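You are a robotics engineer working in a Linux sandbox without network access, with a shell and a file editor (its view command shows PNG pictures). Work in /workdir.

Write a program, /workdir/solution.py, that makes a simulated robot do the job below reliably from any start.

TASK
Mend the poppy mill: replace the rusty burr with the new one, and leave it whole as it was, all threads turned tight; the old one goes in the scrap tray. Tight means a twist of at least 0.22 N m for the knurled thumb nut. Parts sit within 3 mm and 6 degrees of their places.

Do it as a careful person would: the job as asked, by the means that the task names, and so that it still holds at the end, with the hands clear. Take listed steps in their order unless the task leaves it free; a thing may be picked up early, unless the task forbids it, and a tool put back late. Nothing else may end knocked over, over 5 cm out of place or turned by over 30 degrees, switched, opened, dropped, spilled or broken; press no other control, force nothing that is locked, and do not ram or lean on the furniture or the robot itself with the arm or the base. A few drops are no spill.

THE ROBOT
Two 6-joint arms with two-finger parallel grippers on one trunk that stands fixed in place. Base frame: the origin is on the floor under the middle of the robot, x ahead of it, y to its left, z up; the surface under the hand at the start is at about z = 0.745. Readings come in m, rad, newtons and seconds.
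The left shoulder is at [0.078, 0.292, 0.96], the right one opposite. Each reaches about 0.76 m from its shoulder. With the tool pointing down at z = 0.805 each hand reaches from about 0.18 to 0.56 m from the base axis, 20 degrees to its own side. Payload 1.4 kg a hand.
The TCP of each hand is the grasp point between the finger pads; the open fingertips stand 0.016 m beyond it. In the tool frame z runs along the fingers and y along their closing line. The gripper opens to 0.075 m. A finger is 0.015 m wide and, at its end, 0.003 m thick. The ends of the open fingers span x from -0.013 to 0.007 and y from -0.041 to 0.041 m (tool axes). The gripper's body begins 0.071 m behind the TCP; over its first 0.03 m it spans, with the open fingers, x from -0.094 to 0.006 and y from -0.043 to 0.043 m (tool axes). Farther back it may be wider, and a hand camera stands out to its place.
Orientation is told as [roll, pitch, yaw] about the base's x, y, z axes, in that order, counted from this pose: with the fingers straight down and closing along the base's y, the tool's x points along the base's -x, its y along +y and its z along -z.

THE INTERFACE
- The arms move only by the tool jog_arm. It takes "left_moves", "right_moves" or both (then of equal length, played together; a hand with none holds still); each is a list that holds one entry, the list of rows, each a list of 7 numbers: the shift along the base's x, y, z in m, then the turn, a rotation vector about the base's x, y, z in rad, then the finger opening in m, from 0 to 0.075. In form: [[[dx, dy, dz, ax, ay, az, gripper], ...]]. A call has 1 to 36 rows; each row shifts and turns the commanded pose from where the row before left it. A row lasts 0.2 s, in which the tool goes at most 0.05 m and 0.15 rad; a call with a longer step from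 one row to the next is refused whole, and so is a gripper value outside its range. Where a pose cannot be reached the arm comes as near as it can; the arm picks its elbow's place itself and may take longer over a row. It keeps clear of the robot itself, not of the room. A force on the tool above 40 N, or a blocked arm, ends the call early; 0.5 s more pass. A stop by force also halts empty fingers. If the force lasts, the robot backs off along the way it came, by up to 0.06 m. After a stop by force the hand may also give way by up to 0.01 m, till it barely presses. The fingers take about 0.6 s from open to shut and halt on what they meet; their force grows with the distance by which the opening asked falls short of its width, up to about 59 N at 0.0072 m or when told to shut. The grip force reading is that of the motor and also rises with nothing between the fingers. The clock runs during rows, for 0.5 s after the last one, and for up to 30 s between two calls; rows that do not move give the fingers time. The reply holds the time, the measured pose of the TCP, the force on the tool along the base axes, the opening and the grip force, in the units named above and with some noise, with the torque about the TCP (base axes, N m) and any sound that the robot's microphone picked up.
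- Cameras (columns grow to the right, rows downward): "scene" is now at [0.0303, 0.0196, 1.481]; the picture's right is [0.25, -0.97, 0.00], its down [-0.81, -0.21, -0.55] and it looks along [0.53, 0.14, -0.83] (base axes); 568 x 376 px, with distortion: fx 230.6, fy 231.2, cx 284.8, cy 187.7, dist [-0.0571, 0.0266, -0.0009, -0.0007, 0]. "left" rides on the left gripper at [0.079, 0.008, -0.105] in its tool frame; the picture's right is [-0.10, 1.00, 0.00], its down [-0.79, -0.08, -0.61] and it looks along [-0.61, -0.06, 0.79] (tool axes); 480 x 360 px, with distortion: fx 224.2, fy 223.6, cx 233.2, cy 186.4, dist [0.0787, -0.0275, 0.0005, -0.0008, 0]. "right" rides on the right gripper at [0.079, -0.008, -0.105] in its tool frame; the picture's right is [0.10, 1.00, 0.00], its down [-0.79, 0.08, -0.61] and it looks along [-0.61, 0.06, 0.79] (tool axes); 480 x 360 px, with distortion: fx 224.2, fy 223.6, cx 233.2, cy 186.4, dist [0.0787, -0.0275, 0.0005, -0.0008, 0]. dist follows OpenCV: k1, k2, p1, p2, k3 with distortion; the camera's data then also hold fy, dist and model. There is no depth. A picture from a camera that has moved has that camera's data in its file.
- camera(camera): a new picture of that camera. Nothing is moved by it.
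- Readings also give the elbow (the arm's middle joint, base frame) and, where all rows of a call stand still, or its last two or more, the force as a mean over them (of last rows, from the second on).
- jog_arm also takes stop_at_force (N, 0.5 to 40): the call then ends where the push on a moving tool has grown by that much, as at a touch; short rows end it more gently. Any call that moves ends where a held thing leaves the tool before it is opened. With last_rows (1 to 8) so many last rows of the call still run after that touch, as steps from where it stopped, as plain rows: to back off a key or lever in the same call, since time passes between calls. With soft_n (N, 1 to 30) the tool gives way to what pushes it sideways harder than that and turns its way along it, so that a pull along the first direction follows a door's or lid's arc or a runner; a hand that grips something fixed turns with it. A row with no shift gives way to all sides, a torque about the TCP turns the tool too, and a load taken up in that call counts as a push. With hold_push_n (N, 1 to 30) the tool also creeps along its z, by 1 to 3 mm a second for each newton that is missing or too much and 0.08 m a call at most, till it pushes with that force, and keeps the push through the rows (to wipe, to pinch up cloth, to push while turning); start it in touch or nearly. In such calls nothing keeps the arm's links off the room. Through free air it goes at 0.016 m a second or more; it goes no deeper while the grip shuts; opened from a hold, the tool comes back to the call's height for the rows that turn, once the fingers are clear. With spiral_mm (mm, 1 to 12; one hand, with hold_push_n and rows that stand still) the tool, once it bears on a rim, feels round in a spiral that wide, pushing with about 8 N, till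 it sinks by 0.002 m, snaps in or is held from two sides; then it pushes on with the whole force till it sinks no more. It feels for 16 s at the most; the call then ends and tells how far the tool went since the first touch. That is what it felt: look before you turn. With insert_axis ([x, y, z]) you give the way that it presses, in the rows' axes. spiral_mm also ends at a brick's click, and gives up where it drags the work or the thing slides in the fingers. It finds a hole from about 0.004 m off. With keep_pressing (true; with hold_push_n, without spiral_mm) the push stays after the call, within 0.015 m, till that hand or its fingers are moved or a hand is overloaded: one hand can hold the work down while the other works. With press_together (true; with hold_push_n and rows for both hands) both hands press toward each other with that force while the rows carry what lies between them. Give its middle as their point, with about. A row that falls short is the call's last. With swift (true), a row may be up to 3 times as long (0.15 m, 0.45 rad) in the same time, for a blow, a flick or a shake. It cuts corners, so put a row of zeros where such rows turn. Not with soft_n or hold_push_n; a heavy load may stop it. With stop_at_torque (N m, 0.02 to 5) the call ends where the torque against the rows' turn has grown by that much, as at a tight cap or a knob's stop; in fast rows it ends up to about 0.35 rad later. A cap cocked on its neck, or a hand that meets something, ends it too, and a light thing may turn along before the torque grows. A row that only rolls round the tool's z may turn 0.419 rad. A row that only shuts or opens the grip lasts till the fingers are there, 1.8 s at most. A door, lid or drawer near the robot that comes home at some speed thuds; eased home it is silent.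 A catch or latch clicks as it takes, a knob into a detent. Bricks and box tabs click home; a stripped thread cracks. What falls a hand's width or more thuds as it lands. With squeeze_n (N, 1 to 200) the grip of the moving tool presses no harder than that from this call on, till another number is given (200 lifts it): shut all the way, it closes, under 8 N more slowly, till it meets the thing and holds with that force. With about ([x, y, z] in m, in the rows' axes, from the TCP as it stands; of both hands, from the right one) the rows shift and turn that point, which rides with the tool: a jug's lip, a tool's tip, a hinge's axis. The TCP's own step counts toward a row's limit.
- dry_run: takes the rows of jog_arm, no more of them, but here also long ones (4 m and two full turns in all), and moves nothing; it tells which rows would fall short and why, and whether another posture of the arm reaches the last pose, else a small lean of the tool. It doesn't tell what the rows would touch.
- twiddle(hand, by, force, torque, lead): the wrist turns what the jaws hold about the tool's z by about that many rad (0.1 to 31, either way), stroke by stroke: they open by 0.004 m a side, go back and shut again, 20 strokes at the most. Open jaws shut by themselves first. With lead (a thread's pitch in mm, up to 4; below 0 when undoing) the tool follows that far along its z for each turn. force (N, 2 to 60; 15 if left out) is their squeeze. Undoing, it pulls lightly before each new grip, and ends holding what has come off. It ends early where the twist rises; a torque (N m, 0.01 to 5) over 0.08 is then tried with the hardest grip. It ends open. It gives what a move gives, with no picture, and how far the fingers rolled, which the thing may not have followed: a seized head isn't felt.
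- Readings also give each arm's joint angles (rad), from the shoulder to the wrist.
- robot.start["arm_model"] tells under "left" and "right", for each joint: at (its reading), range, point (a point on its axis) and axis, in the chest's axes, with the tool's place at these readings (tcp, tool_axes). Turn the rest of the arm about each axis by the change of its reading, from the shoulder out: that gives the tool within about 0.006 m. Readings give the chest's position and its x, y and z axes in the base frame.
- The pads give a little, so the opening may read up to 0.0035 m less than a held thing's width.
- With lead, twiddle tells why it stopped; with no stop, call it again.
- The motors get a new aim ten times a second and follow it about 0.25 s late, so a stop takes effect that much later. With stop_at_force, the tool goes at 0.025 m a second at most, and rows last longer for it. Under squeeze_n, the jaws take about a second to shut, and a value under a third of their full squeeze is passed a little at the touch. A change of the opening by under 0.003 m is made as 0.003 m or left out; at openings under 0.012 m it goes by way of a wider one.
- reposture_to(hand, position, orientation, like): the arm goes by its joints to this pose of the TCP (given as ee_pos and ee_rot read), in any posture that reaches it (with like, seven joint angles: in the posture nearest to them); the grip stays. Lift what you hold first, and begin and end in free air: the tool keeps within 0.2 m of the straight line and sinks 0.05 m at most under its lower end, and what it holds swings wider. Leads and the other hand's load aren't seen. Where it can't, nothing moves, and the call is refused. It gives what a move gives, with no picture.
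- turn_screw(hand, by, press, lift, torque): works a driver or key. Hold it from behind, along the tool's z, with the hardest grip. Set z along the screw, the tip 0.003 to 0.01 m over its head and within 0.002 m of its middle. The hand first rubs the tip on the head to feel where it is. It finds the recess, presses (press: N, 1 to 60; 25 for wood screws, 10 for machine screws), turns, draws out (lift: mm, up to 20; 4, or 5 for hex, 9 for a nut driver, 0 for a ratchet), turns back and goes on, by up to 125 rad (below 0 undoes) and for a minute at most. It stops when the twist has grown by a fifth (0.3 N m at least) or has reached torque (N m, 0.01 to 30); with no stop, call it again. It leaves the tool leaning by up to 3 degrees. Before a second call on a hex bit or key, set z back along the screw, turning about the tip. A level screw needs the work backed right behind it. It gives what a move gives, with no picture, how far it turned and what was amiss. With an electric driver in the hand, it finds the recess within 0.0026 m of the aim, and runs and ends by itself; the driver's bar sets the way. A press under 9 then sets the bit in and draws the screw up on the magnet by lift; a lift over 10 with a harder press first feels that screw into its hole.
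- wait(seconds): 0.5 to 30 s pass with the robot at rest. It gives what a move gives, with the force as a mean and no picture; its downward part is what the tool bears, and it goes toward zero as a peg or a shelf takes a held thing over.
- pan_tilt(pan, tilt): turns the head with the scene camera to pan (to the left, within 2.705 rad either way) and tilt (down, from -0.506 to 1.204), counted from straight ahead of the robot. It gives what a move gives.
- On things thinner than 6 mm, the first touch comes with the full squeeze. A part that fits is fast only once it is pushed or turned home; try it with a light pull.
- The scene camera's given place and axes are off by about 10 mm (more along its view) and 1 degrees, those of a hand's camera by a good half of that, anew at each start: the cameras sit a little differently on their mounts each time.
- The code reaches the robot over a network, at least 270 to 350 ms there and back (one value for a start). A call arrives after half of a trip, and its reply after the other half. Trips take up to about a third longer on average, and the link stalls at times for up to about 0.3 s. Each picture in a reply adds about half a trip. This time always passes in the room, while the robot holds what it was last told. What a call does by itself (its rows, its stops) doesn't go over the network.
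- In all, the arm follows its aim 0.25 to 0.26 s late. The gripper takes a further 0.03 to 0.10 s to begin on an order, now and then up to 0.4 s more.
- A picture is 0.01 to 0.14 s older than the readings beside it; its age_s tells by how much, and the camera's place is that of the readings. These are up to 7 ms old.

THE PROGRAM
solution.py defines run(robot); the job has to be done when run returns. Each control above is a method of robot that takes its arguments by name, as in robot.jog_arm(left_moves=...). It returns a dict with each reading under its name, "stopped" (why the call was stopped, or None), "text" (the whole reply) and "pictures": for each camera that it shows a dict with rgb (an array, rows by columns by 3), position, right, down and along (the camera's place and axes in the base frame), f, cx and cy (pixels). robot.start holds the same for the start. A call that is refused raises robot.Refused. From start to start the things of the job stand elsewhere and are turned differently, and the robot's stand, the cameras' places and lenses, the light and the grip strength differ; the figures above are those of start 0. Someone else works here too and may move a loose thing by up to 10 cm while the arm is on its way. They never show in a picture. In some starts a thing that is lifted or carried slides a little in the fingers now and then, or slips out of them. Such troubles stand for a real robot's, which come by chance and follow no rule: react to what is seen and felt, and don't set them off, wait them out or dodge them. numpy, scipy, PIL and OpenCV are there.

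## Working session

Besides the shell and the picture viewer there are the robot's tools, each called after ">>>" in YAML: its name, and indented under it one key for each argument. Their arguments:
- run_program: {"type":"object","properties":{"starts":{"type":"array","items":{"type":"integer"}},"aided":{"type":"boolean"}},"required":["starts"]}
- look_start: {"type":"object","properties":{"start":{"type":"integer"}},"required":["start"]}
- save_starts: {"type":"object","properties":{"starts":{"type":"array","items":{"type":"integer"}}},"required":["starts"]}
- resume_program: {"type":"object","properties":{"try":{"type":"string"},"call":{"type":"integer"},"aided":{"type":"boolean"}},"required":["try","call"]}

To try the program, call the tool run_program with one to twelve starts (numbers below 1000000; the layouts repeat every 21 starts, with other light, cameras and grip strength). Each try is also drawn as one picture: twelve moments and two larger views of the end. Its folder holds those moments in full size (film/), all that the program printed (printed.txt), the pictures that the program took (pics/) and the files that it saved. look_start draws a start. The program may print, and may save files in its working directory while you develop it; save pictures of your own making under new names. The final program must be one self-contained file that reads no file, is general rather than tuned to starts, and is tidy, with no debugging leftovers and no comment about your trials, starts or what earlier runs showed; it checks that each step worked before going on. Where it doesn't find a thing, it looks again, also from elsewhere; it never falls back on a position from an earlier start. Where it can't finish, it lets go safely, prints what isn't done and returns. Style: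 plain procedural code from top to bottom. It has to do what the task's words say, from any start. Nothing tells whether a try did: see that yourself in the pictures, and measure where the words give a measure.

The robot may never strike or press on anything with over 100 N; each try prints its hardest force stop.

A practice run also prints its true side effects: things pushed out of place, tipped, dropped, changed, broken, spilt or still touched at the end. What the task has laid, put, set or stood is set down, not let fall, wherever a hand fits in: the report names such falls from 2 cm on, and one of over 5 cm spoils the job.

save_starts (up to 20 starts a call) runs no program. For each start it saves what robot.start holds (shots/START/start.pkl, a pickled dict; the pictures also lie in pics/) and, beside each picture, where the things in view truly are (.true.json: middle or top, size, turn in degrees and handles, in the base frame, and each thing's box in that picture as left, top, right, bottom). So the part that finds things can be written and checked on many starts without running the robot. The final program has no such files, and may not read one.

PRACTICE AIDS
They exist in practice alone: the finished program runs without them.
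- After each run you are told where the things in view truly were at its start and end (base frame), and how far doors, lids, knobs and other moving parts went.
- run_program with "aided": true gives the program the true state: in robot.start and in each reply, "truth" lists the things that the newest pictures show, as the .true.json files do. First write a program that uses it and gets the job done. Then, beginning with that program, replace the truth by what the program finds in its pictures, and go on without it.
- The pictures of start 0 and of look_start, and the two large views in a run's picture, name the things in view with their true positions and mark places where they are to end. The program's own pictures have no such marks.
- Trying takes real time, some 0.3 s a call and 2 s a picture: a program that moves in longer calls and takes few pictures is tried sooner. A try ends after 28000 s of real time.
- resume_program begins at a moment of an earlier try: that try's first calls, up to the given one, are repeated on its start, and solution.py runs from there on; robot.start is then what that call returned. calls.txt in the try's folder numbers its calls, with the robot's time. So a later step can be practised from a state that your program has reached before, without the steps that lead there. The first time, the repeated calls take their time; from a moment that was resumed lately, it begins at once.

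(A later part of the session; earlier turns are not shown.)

```bash
cd /workdir && cat src/b_vision.py
```

```text
# ---------------------------------------------------------------- pictures

def make_view(picture):
    rgb = picture["rgb"].astype(np.float32)
    return SimpleNamespace(rgb=rgb, logs=np.log(rgb + 12), mask=np.zeros(rgb.shape[:2], np.uint8),
                           focus=np.array([picture["f"], picture.get("fy", picture["f"])]),
                           centre=np.array([picture["cx"], picture["cy"]]), dist=picture.get("dist", np.zeros(5)),
                           p=picture["position"] - TABLE * UP,
                           R=axes_of([picture["right"], picture["down"], picture["along"]]))


def pixels(view, points):
    local = (points - view.p) @ view.R
    x, y = np.moveaxis(local[..., :2] / np.maximum(local[..., 2:], MM), -1, 0)
    k1, k2, p1, p2, k3 = view.dist
    r2 = np.minimum(x * x + y * y, 2.2)
    scale = 1 + r2 * (k1 + r2 * (k2 + r2 * k3))
    bent = np.stack([x * scale + 2 * p1 * x * y + p2 * (r2 + 2 * x * x),
                     y * scale + p1 * (r2 + 2 * y * y) + 2 * p2 * x * y], -1)
    return bent * view.focus + view.centre


def sample(image, uv):
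    flat = uv.reshape(len(uv), -1, 2).astype(np.float32)
    values = cv2.remap(image, flat, None, cv2.INTER_LINEAR, borderMode=cv2.BORDER_REPLICATE)
    return values.reshape(uv.shape[:-1] + image.shape[2:])


def covered_by(mask, uv):
    """The mask's value at these pixels; all outside the picture counts as fully covered."""
    u, v = np.moveaxis(np.round(uv).astype(int), -1, 0)
    height, width = mask.shape
    inside = (u > 2) & (v > 2) & (u < width - 3) & (v < height - 3)
    return np.where(inside, mask[v * inside, u * inside], 255)


def paint(mask, view, points, value=255, convex=True):
    if ((points - view.p) @ view.R[:, 2]).min() > 0.002:
        corners = np.round(np.clip(pixels(view, points), -3000, 3000)).astype(np.int32)
        corners = cv2.convexHull(corners) if convex else corners
        cv2.fillPoly(mask, [corners], value)
        cv2.polylines(mask, [corners], True, value, 5)


def altered(original, **changes):
    return SimpleNamespace(**{**vars(original), **changes})


def masked(view, things):
    """The view with these things blanked out."""
    result = altered(view, mask=view.mask.copy())
    for thing in things:
        for middle, band in cones(thing):
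            paint(result.mask, view, thing.p + cone_points(middle, band, thing.power) @ thing.R.T)
    return result


def only(view, thing):
    """The view with all known things but one blanked out."""
    return masked(view, [mill_shape() if other is world.foot else other for other in world.things
                         if other is not thing and other.place in ("table", "hand")
                         and not (other is world.tray and in_tray(thing))])


def look_from_head():
    return make_view(world.robot.camera(camera="scene")["pictures"]["scene"])


def place_view(arm, view):
    view.p, view.R = arm.p + arm.R @ arm.camera_p, arm.R @ arm.camera_R


def look(arm):
    """A picture of the hand's camera with the hand blanked out. The wrist may have crept on since
    the last reading; the camera's stated axes tell by how much."""
    view = make_view(world.robot.camera(camera=arm.name)["pictures"][arm.name])
    _, R, J = forward(arm, arm.q)
    set_joints(arm, arm.q + np.r_[0, 0, 0, solve(J[3:, 3:], turn_of(view.R @ arm.stated_camera_R.T @ R.T))])
    place_view(arm, view)
    finger = subdivide(np.r_[FINGER, FINGER_ROOT, FINGER[:1]], 8)[0]
    for shape in np.split(both_fingers(finger, arm.width), 2) + [subdivide(np.r_[RAIL, RAIL[:1]], 12)[0]]:
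        paint(view.mask, view, arm.p + shape @ arm.R.T, convex=False)
    return view


# ---------------------------------------------------------------- fitting outlines

def trace(view, points, tangents, outward, pivot):
    """Edge points in a picture: pixel, outward normal, and how the pixel moves with a shift of the
    points and a turn about the pivot."""
    uv = pixels(view, points)
    moves = np.stack([pixels(view, points + 1e-5 * axis) - uv for axis in np.eye(3)], -1) / 1e-5
    along = np.einsum("nij,nj->ni", moves, tangents)
    normal = along[:, ::-1] * [1, -1] / (norm(along, axis=1)[:, None] + 1e-12)
    normal *= np.where(np.einsum("ni,nij,nj->n", normal, moves, outward) < 0, -1, 1)[:, None]
    return SimpleNamespace(points=points, uv=uv, normal=normal, tint=np.zeros((len(uv), 3)),
                           slope=np.concatenate([moves, np.cross((points - pivot)[:, None], moves)], -1))


def select(edges, chosen):
    return SimpleNamespace(**{name: values[chosen] for name, values in vars(edges).items()})


def outline(view, thing, change=np.zeros(6)):
    """The edges of a thing that show in a view, after a change of its pose (shift and turn).
    Each has the number of its band; those within the thing's silhouette are flagged as inner."""
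    p, R = thing.p + change[:3], turn(change[3:]) @ thing.R
    eye = (view.p - p) @ R
    cover, pieces = np.zeros_like(view.mask), []
    for level, (r0, z0, r1, z1) in enumerate(thing.bands):
        unit = circle(int(np.clip(r1 / (0.55 * MM), 36, 96)), thing.power)
        low, high, tangent = unit * r0 + z0 * UP, unit * r1 + z1 * UP, np.roll(unit, -1, 0) - np.roll(unit, 1, 0)
        paint(cover, view, p + np.r_[low, high] @ R.T, level)
        facing = (np.cross(tangent, high - low) * (eye - low)).sum(1)
        near = facing > 0
        walls = np.flatnonzero(near != np.roll(near, 1))
        walls -= np.abs(facing[walls - 1]) < np.abs(facing[walls])
        if level == 0 or r0 > thing.bands[level - 1, 2] + MM or z0 > thing.bands[level - 1, 3] + MM:
            pieces.append((low[near], tangent[near], level, False))
        pieces.append((high[~near], tangent[~near], level, False))
        pieces += [(*subdivide(np.array([low[i], high[i]]), int((z1 - z0) / (3 * MM))), level, False) for i in walls]
        if thing.bore is not None and not (thing.bands[level + 1:, 0] > r1 - MM).any():
            pieces.append((high[near], tangent[near], level, True))
    for middle, band in thing.extras:
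        paint(cover, view, p + cone_points(middle, band) @ R.T, int(np.searchsorted(thing.bands[:, 3], band[1])))
    if thing.bore is not None:
        pieces.append((circle(12) * thing.bore[0] + thing.bore[1] * UP, np.cross(UP, circle(12)), level, True))
    points, tangents = (np.concatenate([piece[i] for piece in pieces]) for i in (0, 1))
    edges = trace(view, p + points @ R.T, tangents @ R.T, points * [1, 1, 0] @ R.T, p)
    edges.level, edges.inner = (np.concatenate([[piece[i]] * len(piece[0]) for piece in pieces]) for i in (2, 3))
    edges.inner = edges.inner > 0
    edges.shown = covered_by(np.maximum(cover, view.mask), edges.uv) <= edges.level
    return edges


def edge_strength(steps, tint):
    """A step in colour counts along the edge's tint, or by its size where the edge has none."""
    return np.where(tint.any(-1), np.maximum((steps * tint).sum(-1), 0), norm(steps, axis=-1))


def find_edges(view, edges, window):
    """How far along its normal the best edge lies from each point, and how strong that edge is."""
    offsets = np.arange(-window - 1.5, window + 1.6, 0.5)
    beside = np.array([-1.0, 0.0, 1.0])[:, None] * (edges.normal[:, ::-1] * [-1, 1])[:, None, None]
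    across = offsets[:, None, None] * edges.normal[:, None, None]
    profile = sample(view.rgb, edges.uv[:, None, None] + across + beside).mean(2)
    strength, offsets = edge_strength(profile[:, 4:] - profile[:, :-4], edges.tint[:, None]), offsets[3:-3]
    before, here, after = strength[:, :-2], strength[:, 1:-1], strength[:, 2:]
    score = ((here >= before) & (here > after)) * here * np.exp(-0.5 * (offsets / window) ** 2)
    best = np.arange(len(score)), score.argmax(1)
    bend = np.minimum(before[best] - 2 * here[best] + after[best], -1e-6)
    return offsets[best[1]] + 0.25 * (before[best] - after[best]) / bend, here[best] * (score[best] > 0)


def refine(view, edges_at, doubt, change, windows):
    """Draw edges onto those of the picture. Gives the change of pose, the doubt left in it, and
    the share of the edges that the picture bears out."""
    doubt_left, share = doubt, 0.0
    for window in windows:
        edges = edges_at(change)
        if len(edges.uv) < 8:
            return change, doubt, 0.0
        offset, strength = find_edges(view, edges, window)
        slope = np.einsum("ni,nij->nj", edges.normal, edges.slope)
        found = strength > np.where(edges.tint.any(1), 8, 14)
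        offset = np.where(found, offset, 0) + slope @ change
        for _ in range(4):
            miss = offset - slope @ change
            weights = found / (1 + (4 * miss / window) ** 2) / 0.5 ** 2
            doubt_left = inv(inv(doubt) + slope.T @ (weights[:, None] * slope))
            change = doubt_left @ slope.T @ (weights * offset)
        share = np.mean(found & (np.abs(offset - slope @ change) < 1))
    return change, doubt_left, share


def scatter(view, edges, doubt):
    """The change of pose, among many within the doubt, that puts most points on edges."""
    random = np.random.default_rng(0)
    root, best = np.linalg.cholesky(doubt), np.zeros(6)
    for spread, gap in ((1.3, 2.0), (0.5, 1.5), (0.2, 1.0)) if len(edges.uv) else ():
        trials = best + spread * np.r_[np.zeros((1, 6)), random.normal(size=(700, 6))]
        uv = edges.uv + np.einsum("nij,tj->tni", edges.slope, trials @ root.T)
        steps = sample(view.rgb, uv + gap * edges.normal) - sample(view.rgb, uv - gap * edges.normal)
        score = np.tanh(edge_strength(steps, edges.tint) / 60).mean(1) - 0.003 * (trials ** 2).sum(1)
        best = trials[score.argmax()]
    return root @ best


def fit(view, thing, doubt):
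    """Fit a thing whose pose is nearly known. Gives the share of edges seen, with place and axes."""
    def edges_at(change):
        edges = outline(view, thing, change)
        return select(edges, edges.shown)

    change, _, share = refine(view, edges_at, doubt, scatter(view, edges_at(np.zeros(6)), doubt), (3, 2, 2))
    return share, thing.p + change[:3], turn(change[3:]) @ thing.R


def sweep(view, thing, reach):
    """Slide a thing's silhouette over the table, within a reach in x and y.
    Gives the best score, which is at most 1, with its place and axes."""
    pixel = norm(thing.p - view.p) / view.focus[0]
    gap = max(1.5, 0.14 * thing.bands[:, 2].max() / pixel)
    xs, ys = (np.linspace(-r, r, 2 * int(r / (0.7 * gap * pixel)) + 3) for r in np.ones(2) * reach)
    tone = cv2.GaussianBlur(view.logs @ thing.hue, (0, 0), gap / 3)
    best = -1.0, thing.p, thing.R
    for yaw in np.arange(0, 90, 90 if thing.power == 2 else 10) * DEG:
        edges = outline(view, thing, np.r_[0, 0, 0, yaw * UP])
        edges = select(edges, ~edges.inner & (edges.level < 2))
        for x in xs:
            shifts = np.c_[np.full(len(ys), x), ys, np.zeros(len(ys))]
            uv = pixels(view, edges.points + shifts[:, None])
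            contrast = sample(tone, uv + gap * edges.normal) - sample(tone, uv - gap * edges.normal)
            shown = covered_by(view.mask, uv) == 0
            score = (np.tanh(np.maximum(contrast, -0.3)) * shown).sum(1) / np.maximum(shown.sum(1), 0.55 * len(edges.uv))
            if score.max() > best[0]:
                best = score.max(), thing.p + shifts[score.argmax()], turn(yaw * UP) @ thing.R
    return best


def measure_yaw(view, thing, span):
    """Turn a thing about its axis, by up to the span, to where its marks lie on edges.
    Gives how well they stand out there, or 0 if they do not."""
    points, tangents = thing.marks
    angles = np.arange(-np.pi, np.pi, DEG)
    scores = []
    for angle in angles:
        R = thing.R @ turn(angle * UP)
        edges = trace(view, thing.p + points @ R.T, tangents @ R.T, points, thing.p)
        steps = sample(view.rgb, edges.uv + edges.normal) - sample(view.rgb, edges.uv - edges.normal)
        shown = covered_by(view.mask, edges.uv) == 0
        scores.append((np.tanh(norm(steps, axis=1) / 70) * shown).sum() / max(shown.sum(), 0.5 * len(shown)))
    scores = np.array(scores) - np.median(scores)
    best = np.where(np.abs(angles) <= span, scores, -1).argmax()
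    if scores[best] < 0.12:
        return 0.0
    around = np.arange(-6, 7)
    weights = np.maximum(scores[(best + around) % len(scores)] - 0.6 * scores[best], 0)
    thing.R = thing.R @ turn((angles[best] + np.average(around, weights=weights) * DEG) * UP)
    return scores[best]


# ---------------------------------------------------------------- what the pictures tell

def calibrate_camera(arm):
    """Find how the hand's camera truly sits by the outline of the open fingers."""
    view = look(arm)
    view.p, view.R = arm.camera_p, arm.camera_R
    points, tangents = (values[3:] for values in subdivide(FINGER, 6))
    points, tangents = both_fingers(points, arm.width), np.r_[tangents, tangents * [1, -1, 1]]

    def edges_at(change):
        moved = view.p + change[:3] + (points - view.p) @ turn(change[3:]).T
        edges = trace(view, moved, tangents, tangents, view.p)
        along = pixels(view, moved + 0.01 * tangents) - edges.uv
        edges.normal = along[:, ::-1] * [1, -1] * np.sign(points[:, 1:2]) / norm(along, axis=1)[:, None]
        edges.tint[:] = 0.58
        return edges

    edges = edges_at(np.zeros(6))
    tone = cv2.GaussianBlur(view.logs.mean(2), (0, 0), 2.0)
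    shifts = np.mgrid[-16:17, -10:11, -18:19:2].reshape(3, -1).T * MM @ view.R.T
    uv = pixels(view, points + shifts[:, None])
    score = np.clip(sample(tone, uv + edges.normal) - sample(tone, uv - edges.normal), -0.05, 0.15).mean(1)
    doubt = np.diag(np.repeat([0.01, 0.008], 3) ** 2)
    change, _, share = refine(view, edges_at, doubt, np.r_[shifts[score.argmax()], 0, 0, 0], (5, 3, 2, 2))
    if share > 0.6:
        back = turn(-change[3:])
        arm.camera_p, arm.camera_R = arm.camera_p - back @ change[:3], back @ arm.camera_R
    return share > 0.6


def forget_remainder(arm):
    """What was learnt of the arm's errors near one posture fades as the arm leaves that posture."""
    fade = np.ones(len(arm.errors))
    fade[REMAINDER] = 0.0 if arm.checked_at is None else np.exp(-norm(arm.q - arm.checked_at) / 0.6)
    arm.errors = arm.errors * fade
    arm.doubt = arm.doubt * np.outer(fade, fade) + np.diag((1 - fade ** 2) * (ERROR_SPREAD * (2.5 if arm.part else 1)) ** 2)
    set_joints(arm, arm.q)


def fit_upright(view, thing, shape, doubt, rough, rough_doubt):
    """Fit a thing from a rough start. The foot and the tray have strong edges within their outline,
    so where the fit is poor it is tried again from one that goes by their hue alone."""
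    plain = thing in (world.foot, world.tray)

    def edges_at(change, levels=99):
        edges = outline(view, shape, change)
        edges.tint[edges.level == 0] = plain * thing.hue / norm(thing.hue)
        return select(edges, edges.shown & (edges.level < levels) & ((edges.level != 1) | (not plain)))

    def fit_from(start, doubt_left, *_):
        return refine(view, edges_at, doubt, start + scatter(view, edges_at(start), 2 * doubt_left), (3, 2, 2))

    fits, rim = [fit_from(rough, rough_doubt)], edges_at(rough, 1)
    if plain and len(rim.uv) and fits[0][2] < 0.9:
        tone = view.logs @ thing.hue
        tone = np.clip(tone - np.median(sample(tone, rim.uv + 12 * rim.normal)), -0.9, 0)
        for image in (view.rgb, tone[..., None] * 30 * thing.hue):
            fits.append(fit_from(*refine(altered(view, rgb=image), lambda change: edges_at(change, 1), doubt, rough, (10, 5, 3))))
    return max(fits, key=lambda result: result[2])


def on_board(view, thing):
    """Whether a thing is seen against the blue of the spares board rather than against wood."""
    edges = outline(view, thing)
    edges = select(edges, edges.shown & ~edges.inner)
    return len(edges.uv) > 0 and np.percentile(sample(view.logs, edges.uv + 4 * edges.normal) @ [1, 0, -1], 30) < -0.03


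def sight(arm, view, thing, reach=0.0):
    """Find a thing that stands on the table, where it was or within a reach of that. The fit
    corrects both the thing's place and the arm's errors. Tells whether the thing was seen."""
    forget_remainder(arm)
    place_view(arm, view)
    clear = only(view, thing)
    slopes = -error_slopes(arm)
    slopes[:3] += np.cross(slopes[3:].T, thing.p - arm.p).T
    arm_doubt = slopes @ arm.doubt @ slopes.T
    span = reach + 3 * np.sqrt(arm_doubt[0, 0] + arm_doubt[1, 1] + thing.doubt ** 2) + 0.004
    score, p, R = sweep(clear, altered(thing, hue=RUST_ON_RED) if in_tray(thing) else thing, span)
    if score < (0.35 if norm(p - thing.p) < 0.012 else 0.55):
        return False
    if thing is world.new and on_board(clear, altered(thing, p=p)) != (thing.p[2] > 0):
        thing.p = np.r_[thing.p[:2], BOARD_FLOOR - thing.p[2]]
        _, p, R = sweep(clear, thing, span + 0.01)

    across = np.c_[np.linalg.svd([p - view.p])[2][1:], np.zeros((2, 3))]
    offset, blur = across[:, :3] @ (p - thing.p), (0.1 * thing.bands[0, 0] + 0.7 * MM) ** 2 * np.eye(2)
    own = np.diag(np.square([thing.doubt, thing.doubt, 0.1 * thing.doubt, 0, 0, 5 * DEG * (thing.power > 2)]) + 1e-10)
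    if reach and offset @ solve(across @ (arm_doubt + own) @ across.T + blur, offset) > 16:
        own[0, 0] = own[1, 1] = reach ** 2
    doubt = arm_doubt + own
    gain = doubt @ across.T @ inv(across @ doubt @ across.T + blur)
    shape = mill_shape() if thing is world.foot else altered(thing, R=R)
    change, doubt_left, share = fit_upright(clear, thing, shape, doubt, gain @ offset, doubt - gain @ across @ doubt)
    if share < 0.55 or change @ solve(doubt, change) > 60:
        return False

    gain = arm.doubt @ slopes.T @ inv(doubt)
    arm.errors = arm.errors + gain @ change
    arm.doubt = arm.doubt - gain @ (doubt - doubt_left) @ gain.T
    arm.checked_at = arm.q
    set_joints(arm, arm.q)
    place_view(arm, view)
    moved = own @ solve(doubt, change)
    thing.p, thing.R, thing.doubt = thing.p + moved[:3] * [1, 1, 0], turn(moved[5] * UP) @ R, min(thing.doubt, 3 * MM)
    move_mill(world.foot.p)
    return True


def sight_tipped(view, reach):
    """Whether the hopper is seen tipped over onto its crank, within a reach of where it was."""
    hopper, clear = world.hopper, only(view, world.hopper)
    doubt = np.diag(np.square([5 * MM, 5 * MM, MM, DEG, DEG, 8 * DEG]))
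    score, p, _ = sweep(clear, hopper, reach)
    if score < 0.45:
        return False
    fits = []
    for yaw in np.arange(0, 360, 20) * DEG:
        tipped = altered(hopper, p=p + hopper.bands[0, 0] * np.sin(TIPPED) * UP, R=turn(yaw * UP) @ turn([0, TIPPED, 0]))
        fits.append(fit(clear, altered(tipped, p=sweep(clear, tipped, 0.025)[1]), doubt))
    share, place, R = max(fits, key=lambda result: result[0])
    if share < max(0.62, fit(clear, altered(hopper, p=p, extras=[]), doubt)[0]):
        return False
    hopper.p, hopper.R, hopper.doubt = np.r_[place[:2], tipped.p[2]], R, 5 * MM
    return True


def sight_held(arm, view):
    """Measure how the held part sits between the fingers. A new place is taken only if it explains
    the picture better, a new tilt only if much better. The crank's weight can swing the hopper far
    round. Tells whether the part was seen."""
    part = arm.part
    closing, axis = arm.R[:, 1], part.R[:, 2]
    axes = np.kron(np.eye(2), np.c_[np.cross(closing, axis), closing, axis])
    roll = 1.5 if part.extras else 0.1

    def fit_within(shift, tilt, swing=0.0):
        spread = np.array([shift * MM, min(shift, 0.6 + roll / 2) * MM, shift * MM / 2, min(tilt, roll) * DEG, tilt * DEG, 0.1 * DEG])
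        R = part.R @ turn([0, swing * DEG, 0])
        swung = altered(part, p=part.p + part.bands[:2, 3].max() * (axis - R[:, 2]), R=R)
        return fit(view, swung, axes @ np.diag(spread ** 2) @ axes.T)

    share, p, R = fit_within(2.5, roll)
    if arm.hold_share and fit_within(0.02, 0.02)[0] > max(arm.hold_share - 0.15, share - 0.08):
        return True
    if share < max(0.72 if part.extras else 0.55, arm.hold_share - 0.2):
        others = [fit_within(7.0, 6.0, swing) for swing in ((0, 15, 30, 45, 60) if part.extras else (0,))]
        share, p, R = max([(share, p, R)] + [other for other in others if other[0] > share + 0.15], key=lambda result: result[0])
    if share < max(0.55, arm.hold_share - 0.25):
        return False
    arm.hold_p, arm.hold_R, arm.hold_share = arm.R.T @ (p - arm.p), arm.R.T @ R, share
    set_joints(arm, arm.q)
    return True
```

```bash
cd /workdir && cat src/c_plan.py; sed -n 1,330p src/d_steps.py
```

```text
# ---------------------------------------------------------------- choosing attitudes and spots

def obstacles(ignored):
    """Upright cylinders (x, y, radius, top) round all that stands on the table but the ignored
    things. Of an ignored mill the crank's knob still counts."""
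    solids = [(thing, cones(thing)) for thing in world.things
              if thing.place == "table" and thing is not world.foot and thing not in ignored]
    mill = mill_shape()
    solids.append((mill, mill.extras[-1:] if world.foot in ignored else cones(mill)))
    rows = [[*(thing.p + thing.R @ middle)[:2], max(r0, r1) * (1 if thing.power == 2 else 1.35), thing.p[2] + top]
            for thing, parts in solids for middle, (r0, _, r1, top) in parts]
    return np.array(rows + [[*world.board[:2], 0.115, 0.012]] * (world.new not in ignored)).reshape(-1, 4)


def clearance(points, cylinders):
    beside = norm(points[:, None, :2] - cylinders[:, :2], axis=2) - cylinders[:, 2]
    return np.maximum(beside, points[:, 2:] - cylinders[:, 3]).min(initial=1.0)


def opening_for(part):
    return min(part.width + 0.022, WIDE_OPEN)


def hand_points(opening):
    return np.r_[BODY, both_fingers(subdivide(np.r_[FINGER, FINGER_ROOT], 3)[0], opening)]


def room_to_body(arm, q, hand):
    """How far the hand is from the robot's own stand and shoulder, as the robot reckons it."""
    p, R, _ = forward(arm, q)
    points = p + (GRIP_POINT + hand) @ R.T
    in_front = points[:, 0] - np.where(points[:, 2] < STAND_TOP, STAND_FRONT, SHOULDER_FRONT)
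    beside = norm((points - arm.point[1])[:, :2], axis=1) - SHOULDER_RADIUS
    return min(in_front.min(), beside.min()) - world.body_margin


def attitudes(arm, part, place, choices, on_mill=False):
    """Those of the choices (yaw, lean) in which the hand can take a part at a place and lift it
    straight up without touching anything else, roomy ones first. More room is asked for where the
    part is yet to be laid, as it may come to lie a little off."""
    spare = 0.0 if on_mill or place is part.p else 0.008
    cylinders = obstacles([part, world.foot] if on_mill else [part])
    hand = hand_points(opening_for(part))
    p = place + part.grip * UP
    top = (AXLE_TOP + 0.009 if on_mill else 0.09) + part.grip
    cramped = []
    for yaw, lean in choices:
        R = attitude(yaw, lean)
        if abs(wrap(yaw - bearing(arm, p))) > 120 * DEG or clearance(p + hand @ R.T, cylinders) < 0.006 + spare:
            continue
        q, room_above = joints_for(arm, np.r_[p[:2], top], R)
        q, room = joints_for(arm, p, R, q) if room_above > 0 else (q, 0.0)
        if room_to_body(arm, q, hand) < spare:
            continue
        room = min(room, room_above) - 5 * spare
        if room > 0.1:
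            yield yaw, lean
        elif room > 0.01:
            cramped.append((-room, yaw, lean))
    for _, yaw, lean in sorted(cramped):
        yield yaw, lean


def first(options, what):
    for option in options:
        return option
    raise Trouble(f"there is no way to {what}")


def sideways(arm, p, leans):
    """Choices with the hand turned across the arm, where it reaches far although it leans back."""
    yaws = (95, 100, 104, 107, 110, 112, 114, 85, 70, -95, -104, -110, 50, -70, 25, -50, 0, -25)
    return [(bearing(arm, p) + yaw * DEG, lean) for lean in leans for yaw in yaws]


def ahead(arm, p, leans):
    yaws = (0, 15, -15, 30, -30, 50, -50, 70, -70, 90, -90, 110, -110)
    return [(bearing(arm, p) + yaw * DEG, lean) for yaw in yaws for lean in leans]


def astride(crank_yaw):
    """Choices with the crank between the fingers and the hand leaning clear of its knob."""
    ways = ((0, 0), (180, 0), (0, 8), (180, 8), (180, -10), (0, 15), (180, 15), (180, -20), (0, 22), (0, 28), (180, -28))
    return [(crank_yaw + (side + skew) * DEG, lean * DEG) for skew in (0, 10, -10, 22, -22) for side, lean in ways]


def mill_attitude(part):
    """The hopper is held with the crank between the fingers. For all else the hand leans back, so
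    that the axle passes in front of it and the camera looks down along the axle."""
    arm, place = world.left, world.foot.p + part.seat * UP
    choices = sideways(arm, place, np.array([-20, -26]) * DEG)
    if part is world.hopper:
        choices = astride(yaw_of(part.R if part.place == "mill" else world.runner.R))
    return first(attitudes(arm, part, place, choices, True), f"reach the {part.name} on the mill")


def free_spots(part, near):
    """Places on the bare table in front of the mill with room for a part and the fingers, nearest first.
    The tall hopper stays out of the hand's way at the mill, and all stays off the spot for the right hand."""
    cylinders = obstacles([])
    if part is not world.old and world.old.place == "mill":
        cylinders = np.r_[cylinders, [[*world.handover[:2], 0.11 if part.extras else 0.04, 1]]]
    if part.extras:
        cylinders = np.r_[cylinders, [[*world.foot.p[:2], 0.15, 1]]]
    spots = np.mgrid[0.26:0.43:0.02, -0.16:0.47:0.02, 0:1].reshape(3, -1).T
    spots = spots[np.argsort(norm(spots - near, axis=1))]
    return [spot for spot in spots if clearance(spot[None] - UP, cylinders) > part.width / 2 + 0.04]


def gaze(arm, target, yaw, lean, height):
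    """Bring the hand to where its camera sees a point just short of the finger tips, or as near
    to that as the arm reaches. The yaw is counted from the arm's own direction."""
    out = bearing(arm, target)
    R = attitude(out + yaw, lean)
    beside = np.array([0.018, 0.0, 0.0])
    ray = R @ (beside - arm.camera_p)
    p = target - R @ beside
    p = p + ray * (height - p[2]) / ray[2]
    hand, cylinders = hand_points(WIDE_OPEN), obstacles([])
    for shift in sorted(np.arange(-0.4, 0.15, 0.01), key=abs):
        place = p + shift * heading(out)
        while clearance(place + hand @ R.T, cylinders) < 0.012:
            place = place + 0.01 * UP
        q, room = joints_for(arm, place, R)
        if room > 0.05 and room_to_body(arm, q, hand) > 0.01:
            return travel(arm, place, R)
    raise Trouble(f"the {arm.name} hand finds no place to look from")


def rest(arm):
    travel(arm, np.array([0.24, 0.47 * arm.side, 0.22]), attitude(0.6 * arm.side, 0.1))


# ---------------------------------------------------------------- finding things

def find_from_head(things):
    for pan, tilt in ((0.1, 0.95), (0.45, 0.9), (-0.3, 0.9), (0.1, 0.75)):
        read(world.robot.pan_tilt(pan=pan, tilt=tilt))
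        view = look_from_head()
        for thing in things:
            thing.p = np.array([0.45, 0.05, BOARD_FLOOR * (thing is world.new)])
            score, thing.p, thing.R = sweep(view, thing, (0.21, 0.48))
            if score > 0.55:
                things = [other for other in things if other is not thing]
        if not things:
            return
    raise Trouble("the " + " and the ".join(thing.name for thing in things) + " cannot be found")


def calibrate(arm, thing, height, angles):
    """Look at a thing from several sides (yaw, lean) to learn the arm's errors. Gives the views."""
    views, mounted = [], False
    for number, (yaw, lean) in enumerate(angles * 2):
        gaze(arm, thing.p + 0.25 * height * UP, yaw * DEG * arm.side, lean * DEG, height + (0 if views else 0.035))
        mounted = mounted or calibrate_camera(arm)
        if mounted:
            view = look(arm)
            views += [view] * sight(arm, view, thing, 0.12 * (number > len(views)))
        if len(views) == len(angles):
            return views
    raise Trouble(f"the {arm.name} camera does not make out the {thing.name}")


def find_crank(views):
    sightings = [(measure_yaw(view, world.hopper, np.pi), yaw_of(world.hopper.R)) for view in views]
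    score, yaw = max(sightings)
    if not score:
        raise Trouble("the crank cannot be made out")
    world.hopper.R = turn(yaw * UP)


def check_mill(arm):
    """A picture that shows the mill where it stood, taken from where the hand is."""
    for _ in range(2):
        view = look(arm)
        if arm.part:
            sight_held(arm, view)
        if sight(arm, view, world.foot):
            world.foot.doubt = 0.0
            return view
    world.foot.doubt = 0.01
    raise Trouble("the mill is not seen where it stood")


def find_on_table(arm, thing):
    """Look for a thing from where the hand is, then from above and from other sides."""
    for yaw, lean, reach in ((None, None, 0.02), (0, 5, 0.12), (60, 0, 0.12), (-60, 0, 0.2)):
        if yaw is not None:
            gaze(arm, thing.p, yaw * DEG, lean * DEG, 0.21)
        view = look(arm)
        if sight(arm, view, thing, reach):
            return view
    if thing.seat and not in_tray(thing):
        thing.place = "lost"
    raise Trouble(f"the {thing.name} cannot be found")


# ---------------------------------------------------------------- taking and leaving parts

def grasp(arm, part):
    """Shut the fingers on a part, which settles between them. Tells whether they hold it, and
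    not so deep that they could have caught the part under it as well."""
    set_fingers(arm, 0.0)
    deep = part.place == "mill" and arm.p[2] < part.p[2] + part.grip - 0.0028
    if deep or not -0.0045 < arm.width - part.width < 0.0008:
        set_fingers(arm, opening_for(part))
        return False
    closing, axis = arm.R[:, 1], part.R[:, 2]
    R = turn(np.cross(closing, axis) * (closing @ axis)) @ part.R
    middle = arm.R.T @ (part.p + part.grip * axis - arm.p) * [1, 0, 1]
    arm.hold_R = arm.R.T @ R
    arm.hold_p = middle - part.grip * arm.hold_R[:, 2]
    arm.part, arm.hold_share, arm.checked_at, part.place, part.holder = part, 0.0, None, "hand", arm
    set_joints(arm, arm.q)
    return True


def release(arm, place, p):
    """Ease off first, or the hand would shoot on when the fingers open."""
    set_fingers(arm, 0.0)
    part, arm.part, arm.load, arm.checked_at = arm.part, None, 0.0, None
    part.place, part.p, part.R, part.doubt = place, p, turn(yaw_of(part.R) * UP), 3 * MM
    world.stack += [part] * (place == "mill")
    set_fingers(arm, opening_for(part))


def held_pose(arm, place, yaw):
    """The hand's pose, at a given yaw, that has the held part upright at a place."""
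    R = turn((yaw + yaw_of(arm.part.R) - yaw_of(arm.R)) * UP) @ arm.hold_R.T
    return place - R @ arm.hold_p, R


def held_lean(arm):
    axis = arm.hold_R[:, 2]
    return np.arctan2(-axis[0], -axis[2])


def set_down(arm, place, yaw):
    """Lower the held part until it bears on what is under it, let go, and see that it lies there."""
    part = arm.part
    if norm(part.p - place) > 0.02:
        travel(arm, *held_pose(arm, place + 0.012 * UP, yaw))
    go(arm, *held_pose(arm, place - MM * UP, yaw), step=0.008, push=2.5)
    press(arm, 7)
    release(arm, "table", np.r_[part.p[:2], place[2]])
    go(arm, arm.p + (part.bands[-1, 3] - part.grip + 0.03) * UP, arm.R)
    find_on_table(arm, part)


def laying(arm, spot, lean):
    """Choices for the hand that sets down a part held at a lean."""
    return sideways(arm, spot, [lean])[:3] if lean < -12 * DEG else ahead(arm, spot, [lean])


def parking(arm, part, near):
    """Spots and yaws at which the held part can be set down."""
    for spot in free_spots(part, near):
        for yaw, _ in attitudes(arm, part, spot, laying(arm, spot, held_lean(arm))):
            if not part.extras or norm(spot + 0.07 * heading(yaw + yaw_of(part.R) - yaw_of(arm.R)) - world.foot.p) > 0.2:
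                yield spot, yaw


def any_attitude(arm, part):
    """Attitudes in which a part can be taken as it lies, only to lay it somewhere else."""
    choices = [choice for leans in ((26, 32), (12, 0, -15), (40, -22, -30)) for choice in ahead(arm, part.p, np.array(leans) * DEG)]
    return attitudes(arm, part, part.p, astride(yaw_of(part.R)) if part.extras else choices)


def pick_up(arm, part, choose):
    """Take a part from the table in an attitude that choose() gives for it as it lies. On the spares
    board the fingers stay above its rim, and higher still with each try. Tells whether there was an attitude."""
    rise = 0.0015
    for _ in range(6):
        choice = next(choose(), None)
        if choice is None:
            return False
        aimed_at, aimed_yaw, R = part.p, yaw_of(part.R), attitude(*choice)
        hover = part.p + part.grip * part.R[:, 2] + (part.bands[-1, 3] - part.grip + 0.03) * UP
        travel(arm, hover, R)
        view = find_on_table(arm, part)
        if part.marks is not None:
            R_known = part.R
            measure_yaw(view, part, np.pi if part.extras else np.pi / 2)
            if part.extras and abs(wrap(yaw_of(part.R) - aimed_yaw)) < 7 * DEG:
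                part.R = R_known
        if norm(part.p - aimed_at) > 0.015 or abs(wrap(yaw_of(part.R) - aimed_yaw)) > 6 * DEG:
            continue
        if norm(arm.p - hover) > 0.03:
            travel(arm, hover, R)
        arm.opening = opening_for(part)
        boarded = part is world.new and part.p[2] > 0
        reach_down(arm, part.p + part.grip * part.R[:, 2] + rise * boarded * UP, R, 2 * MM if boarded else 5 * MM)
        if grasp(arm, part):
            go(arm, arm.p + 0.015 * UP, arm.R, step=0.01, free=False)
            return True
        rise = min(rise + 0.0015, 0.004)
    raise Trouble(f"the {part.name} cannot be picked up")


# ---------------------------------------------------------------- taking the mill apart

def above_seat(part):
    return world.foot.p + min(part.p[2] + part.grip + 0.03, AXLE_TOP + 0.012 + part.grip) * UP


def grip_on_mill(part):
    """Grip the topmost part of the mill. Gives the yaw at which the hand can lift it."""
    arm = world.left
    yaw, lean = mill_attitude(part)
    for _ in range(4):
        travel(arm, above_seat(part), attitude(yaw, lean))
        view = check_mill(arm)
        if part.marks is not None and not part.extras:
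            measure_yaw(view, part, np.pi / 2)
        arm.opening = opening_for(part)
        go_exactly(arm, part.p + part.grip * UP, attitude(yaw, lean), 2 * MM, step=0.015)
        if grasp(arm, part):
            world.stack.pop()
            return yaw
    raise Trouble(f"the {part.name} cannot be gripped")


def loosen(part):
    """Raise the gripped part a little, pulling harder by steps. Tells whether it came."""
    arm, height = world.left, part.p[2]
    pose = held_pose(arm, world.foot.p + (height + 0.008) * UP, yaw_of(arm.R))
    for pull in (12, 18) if part is world.cap else (4, 8, 12):
        go(arm, *pose, step=0.004, push=-pull)
        if part.p[2] < height + 0.005 and pull > 4:
            rock(arm, -pull)
        if part.p[2] > height + 0.005:
            return True
    return False


def pull_off(part):
    """Lift the topmost part off the axle. Tells whether it came; if not, it is let go again."""
    arm, place, untouched = world.left, part.p, part.holder is None
    yaw = grip_on_mill(part)
    if untouched:
        note_yaws(part)
    if not loosen(part):
        release(arm, "mill", place)
        return False
    lift_clear(part, yaw)
    check_mill(arm)
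    return True


def lift_clear(part, yaw):
    arm = world.left
    for pull in (0, 3, 7, 18 if part is world.cap else 9):
        go(arm, *held_pose(arm, world.foot.p + (AXLE_TOP + 0.009) * UP, yaw), step=0.015, push=-pull, free=False)
        if part.p[2] > AXLE_TOP + 0.002:
            return
    raise Trouble(f"the {part.name} does not come off")


def note_yaws(part):
    """A part on the mill tells how its pins or holes have turned its neighbour. The runner's pins
    show that more exactly than the hopper's loose crank."""
    if part is world.hopper:
        world.hopper_yaw, world.runner.R = yaw_of(part.R), turn(yaw_of(part.R) * UP)
    if part is world.runner:
        play = wrap(yaw_of(part.R) - world.hopper_yaw, np.pi)
        world.hopper.R = turn(play * (abs(play) < 10 * DEG) * UP) @ world.hopper.R
        world.hopper_yaw = yaw_of(part.R)
    if part is world.old:
        world.foot.R = turn(yaw_of(part.R) * UP)


def park(part, near):
    arm = world.left
    set_down(arm, *first(parking(arm, part, near), f"park the {part.name}"))


def nut_strokes():
    """The yaws between which the hand can swing round the nut, and the lean that this takes."""
    arm, p = world.left, world.foot.p + 0.142 * UP
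    out = bearing(arm, p)
    options = ((out - span * DEG, out + span * DEG, lean * DEG)
               for room in (0.22, 0.12, 0.03) for span in (105, 90, 75, 60, 45) for lean in (0, 8, 14, 20, 26, 32)
               if all(joints_for(arm, p + rise * UP, attitude(out + share * span * DEG, lean * DEG))[1] > room
                      for share, rise in ((1, 0), (-1, 0), (0, 0.03), (0.5, 0), (-0.5, 0))))
    return first(options, "turn the nut")


def swing(arm, p, yaw, lean, swing_step, **options):
    """Turn the hand about an upright axis through a point."""
    out = bearing(arm, p)
    path = [arm.q]
    for share in np.linspace(0, 1, 13)[1:]:
        between = (1 - share) * (out + wrap(yaw_of(arm.R) - out)) + share * yaw
        path.append(joints_for(arm, p, attitude(between, lean), path[-1])[0])
    drive(arm, pace(arm, path, 0.06, swing_step), swift=True, **options)


def grip_nut(yaw, lean):
    """Swing the open hand to a yaw and shut it on the nut. The hand aims off by as much as it
    missed the nut before."""
    arm, nut = world.left, world.nut
    p = nut.p + NUT_GRIP * UP
    set_fingers(arm, 0.062)
    if abs(wrap(yaw - yaw_of(arm.R))) > 0.1:
        swing(arm, p + world.nut_aim, yaw, lean, 0.42, free=False)
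        world.nut_aim = np.clip(world.nut_aim + 0.8 * (p - arm.p), -0.008, 0.008)
    if norm(p - arm.p) > 0.003:
        go_exactly(arm, p, attitude(yaw, lean), 0.002)
    set_fingers(arm, 0.0)
    if abs(arm.width - nut.width) > 0.004:
        raise Trouble("the nut is not between the fingers")


def reach_nut(lean):
    arm = world.left
    R = attitude(bearing(arm, world.nut.p), lean)
    travel(arm, world.foot.p + 0.17 * UP, R)
    check_mill(arm)
    arm.opening = 0.062
    go(arm, world.nut.p + NUT_GRIP * UP, R, step=0.015)
    world.nut_aim = np.zeros(3)


def unscrew():
    """Turn the nut a little past the end of its thread. On the last stroke the hand pulls lightly,
    as a freed nut that sinks back onto the thread locks there."""
    arm, nut = world.left, world.nut
    low, high, lean = nut_strokes()
    reach_nut(lean)
    turns = (loose_seat(nut) - nut.p[2]) / PITCH + 0.25
    strokes = int(np.ceil(2 * np.pi * turns / (high - low)))
    for pull in [0.0] * (strokes - 1) + [0.004]:
        grip_nut(low, lean)
        nut.p = np.r_[nut.p[:2], min(nut.p[2] + PITCH * turns / strokes, loose_seat(nut))]
        swing(arm, nut.p + (NUT_GRIP + pull) * UP, low + 2 * np.pi * turns / strokes, lean, 0.3, free=False)
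    set_fingers(arm, opening_for(nut))


def take_off(part):
    """Take the topmost part off the mill and leave it on the table."""
    if part.place == "mill":
        if part is world.nut and part.p[2] < loose_seat(part) - 1e-6:
            unscrew()
        if not pull_off(part):
            if part is world.nut:
                part.p = part.p - 0.25 * PITCH * UP
            raise Trouble(f"the {part.name} does not come loose")
    if part.place == "hand" and part is world.old:
        set_down(world.left, *first(handover_spots(), "hand over the rusty burr"))
    if part.place == "hand":
        park(part, world.foot.p - 0.12 * heading(bearing(world.left, world.foot.p)))


# ---------------------------------------------------------------- the rusty burr

def tray_attitude(leans, spare):
    """An attitude in which the right hand reaches over the scrap tray with a length to spare."""
    arm = world.right
    p = world.tray.p + 0.06 * UP + spare * heading(bearing(arm, world.tray.p))
    return first((choice for choice in ahead(arm, p, leans) if joints_for(arm, p, attitude(*choice))[1] > 0.03),
                 "reach the scrap tray")
```

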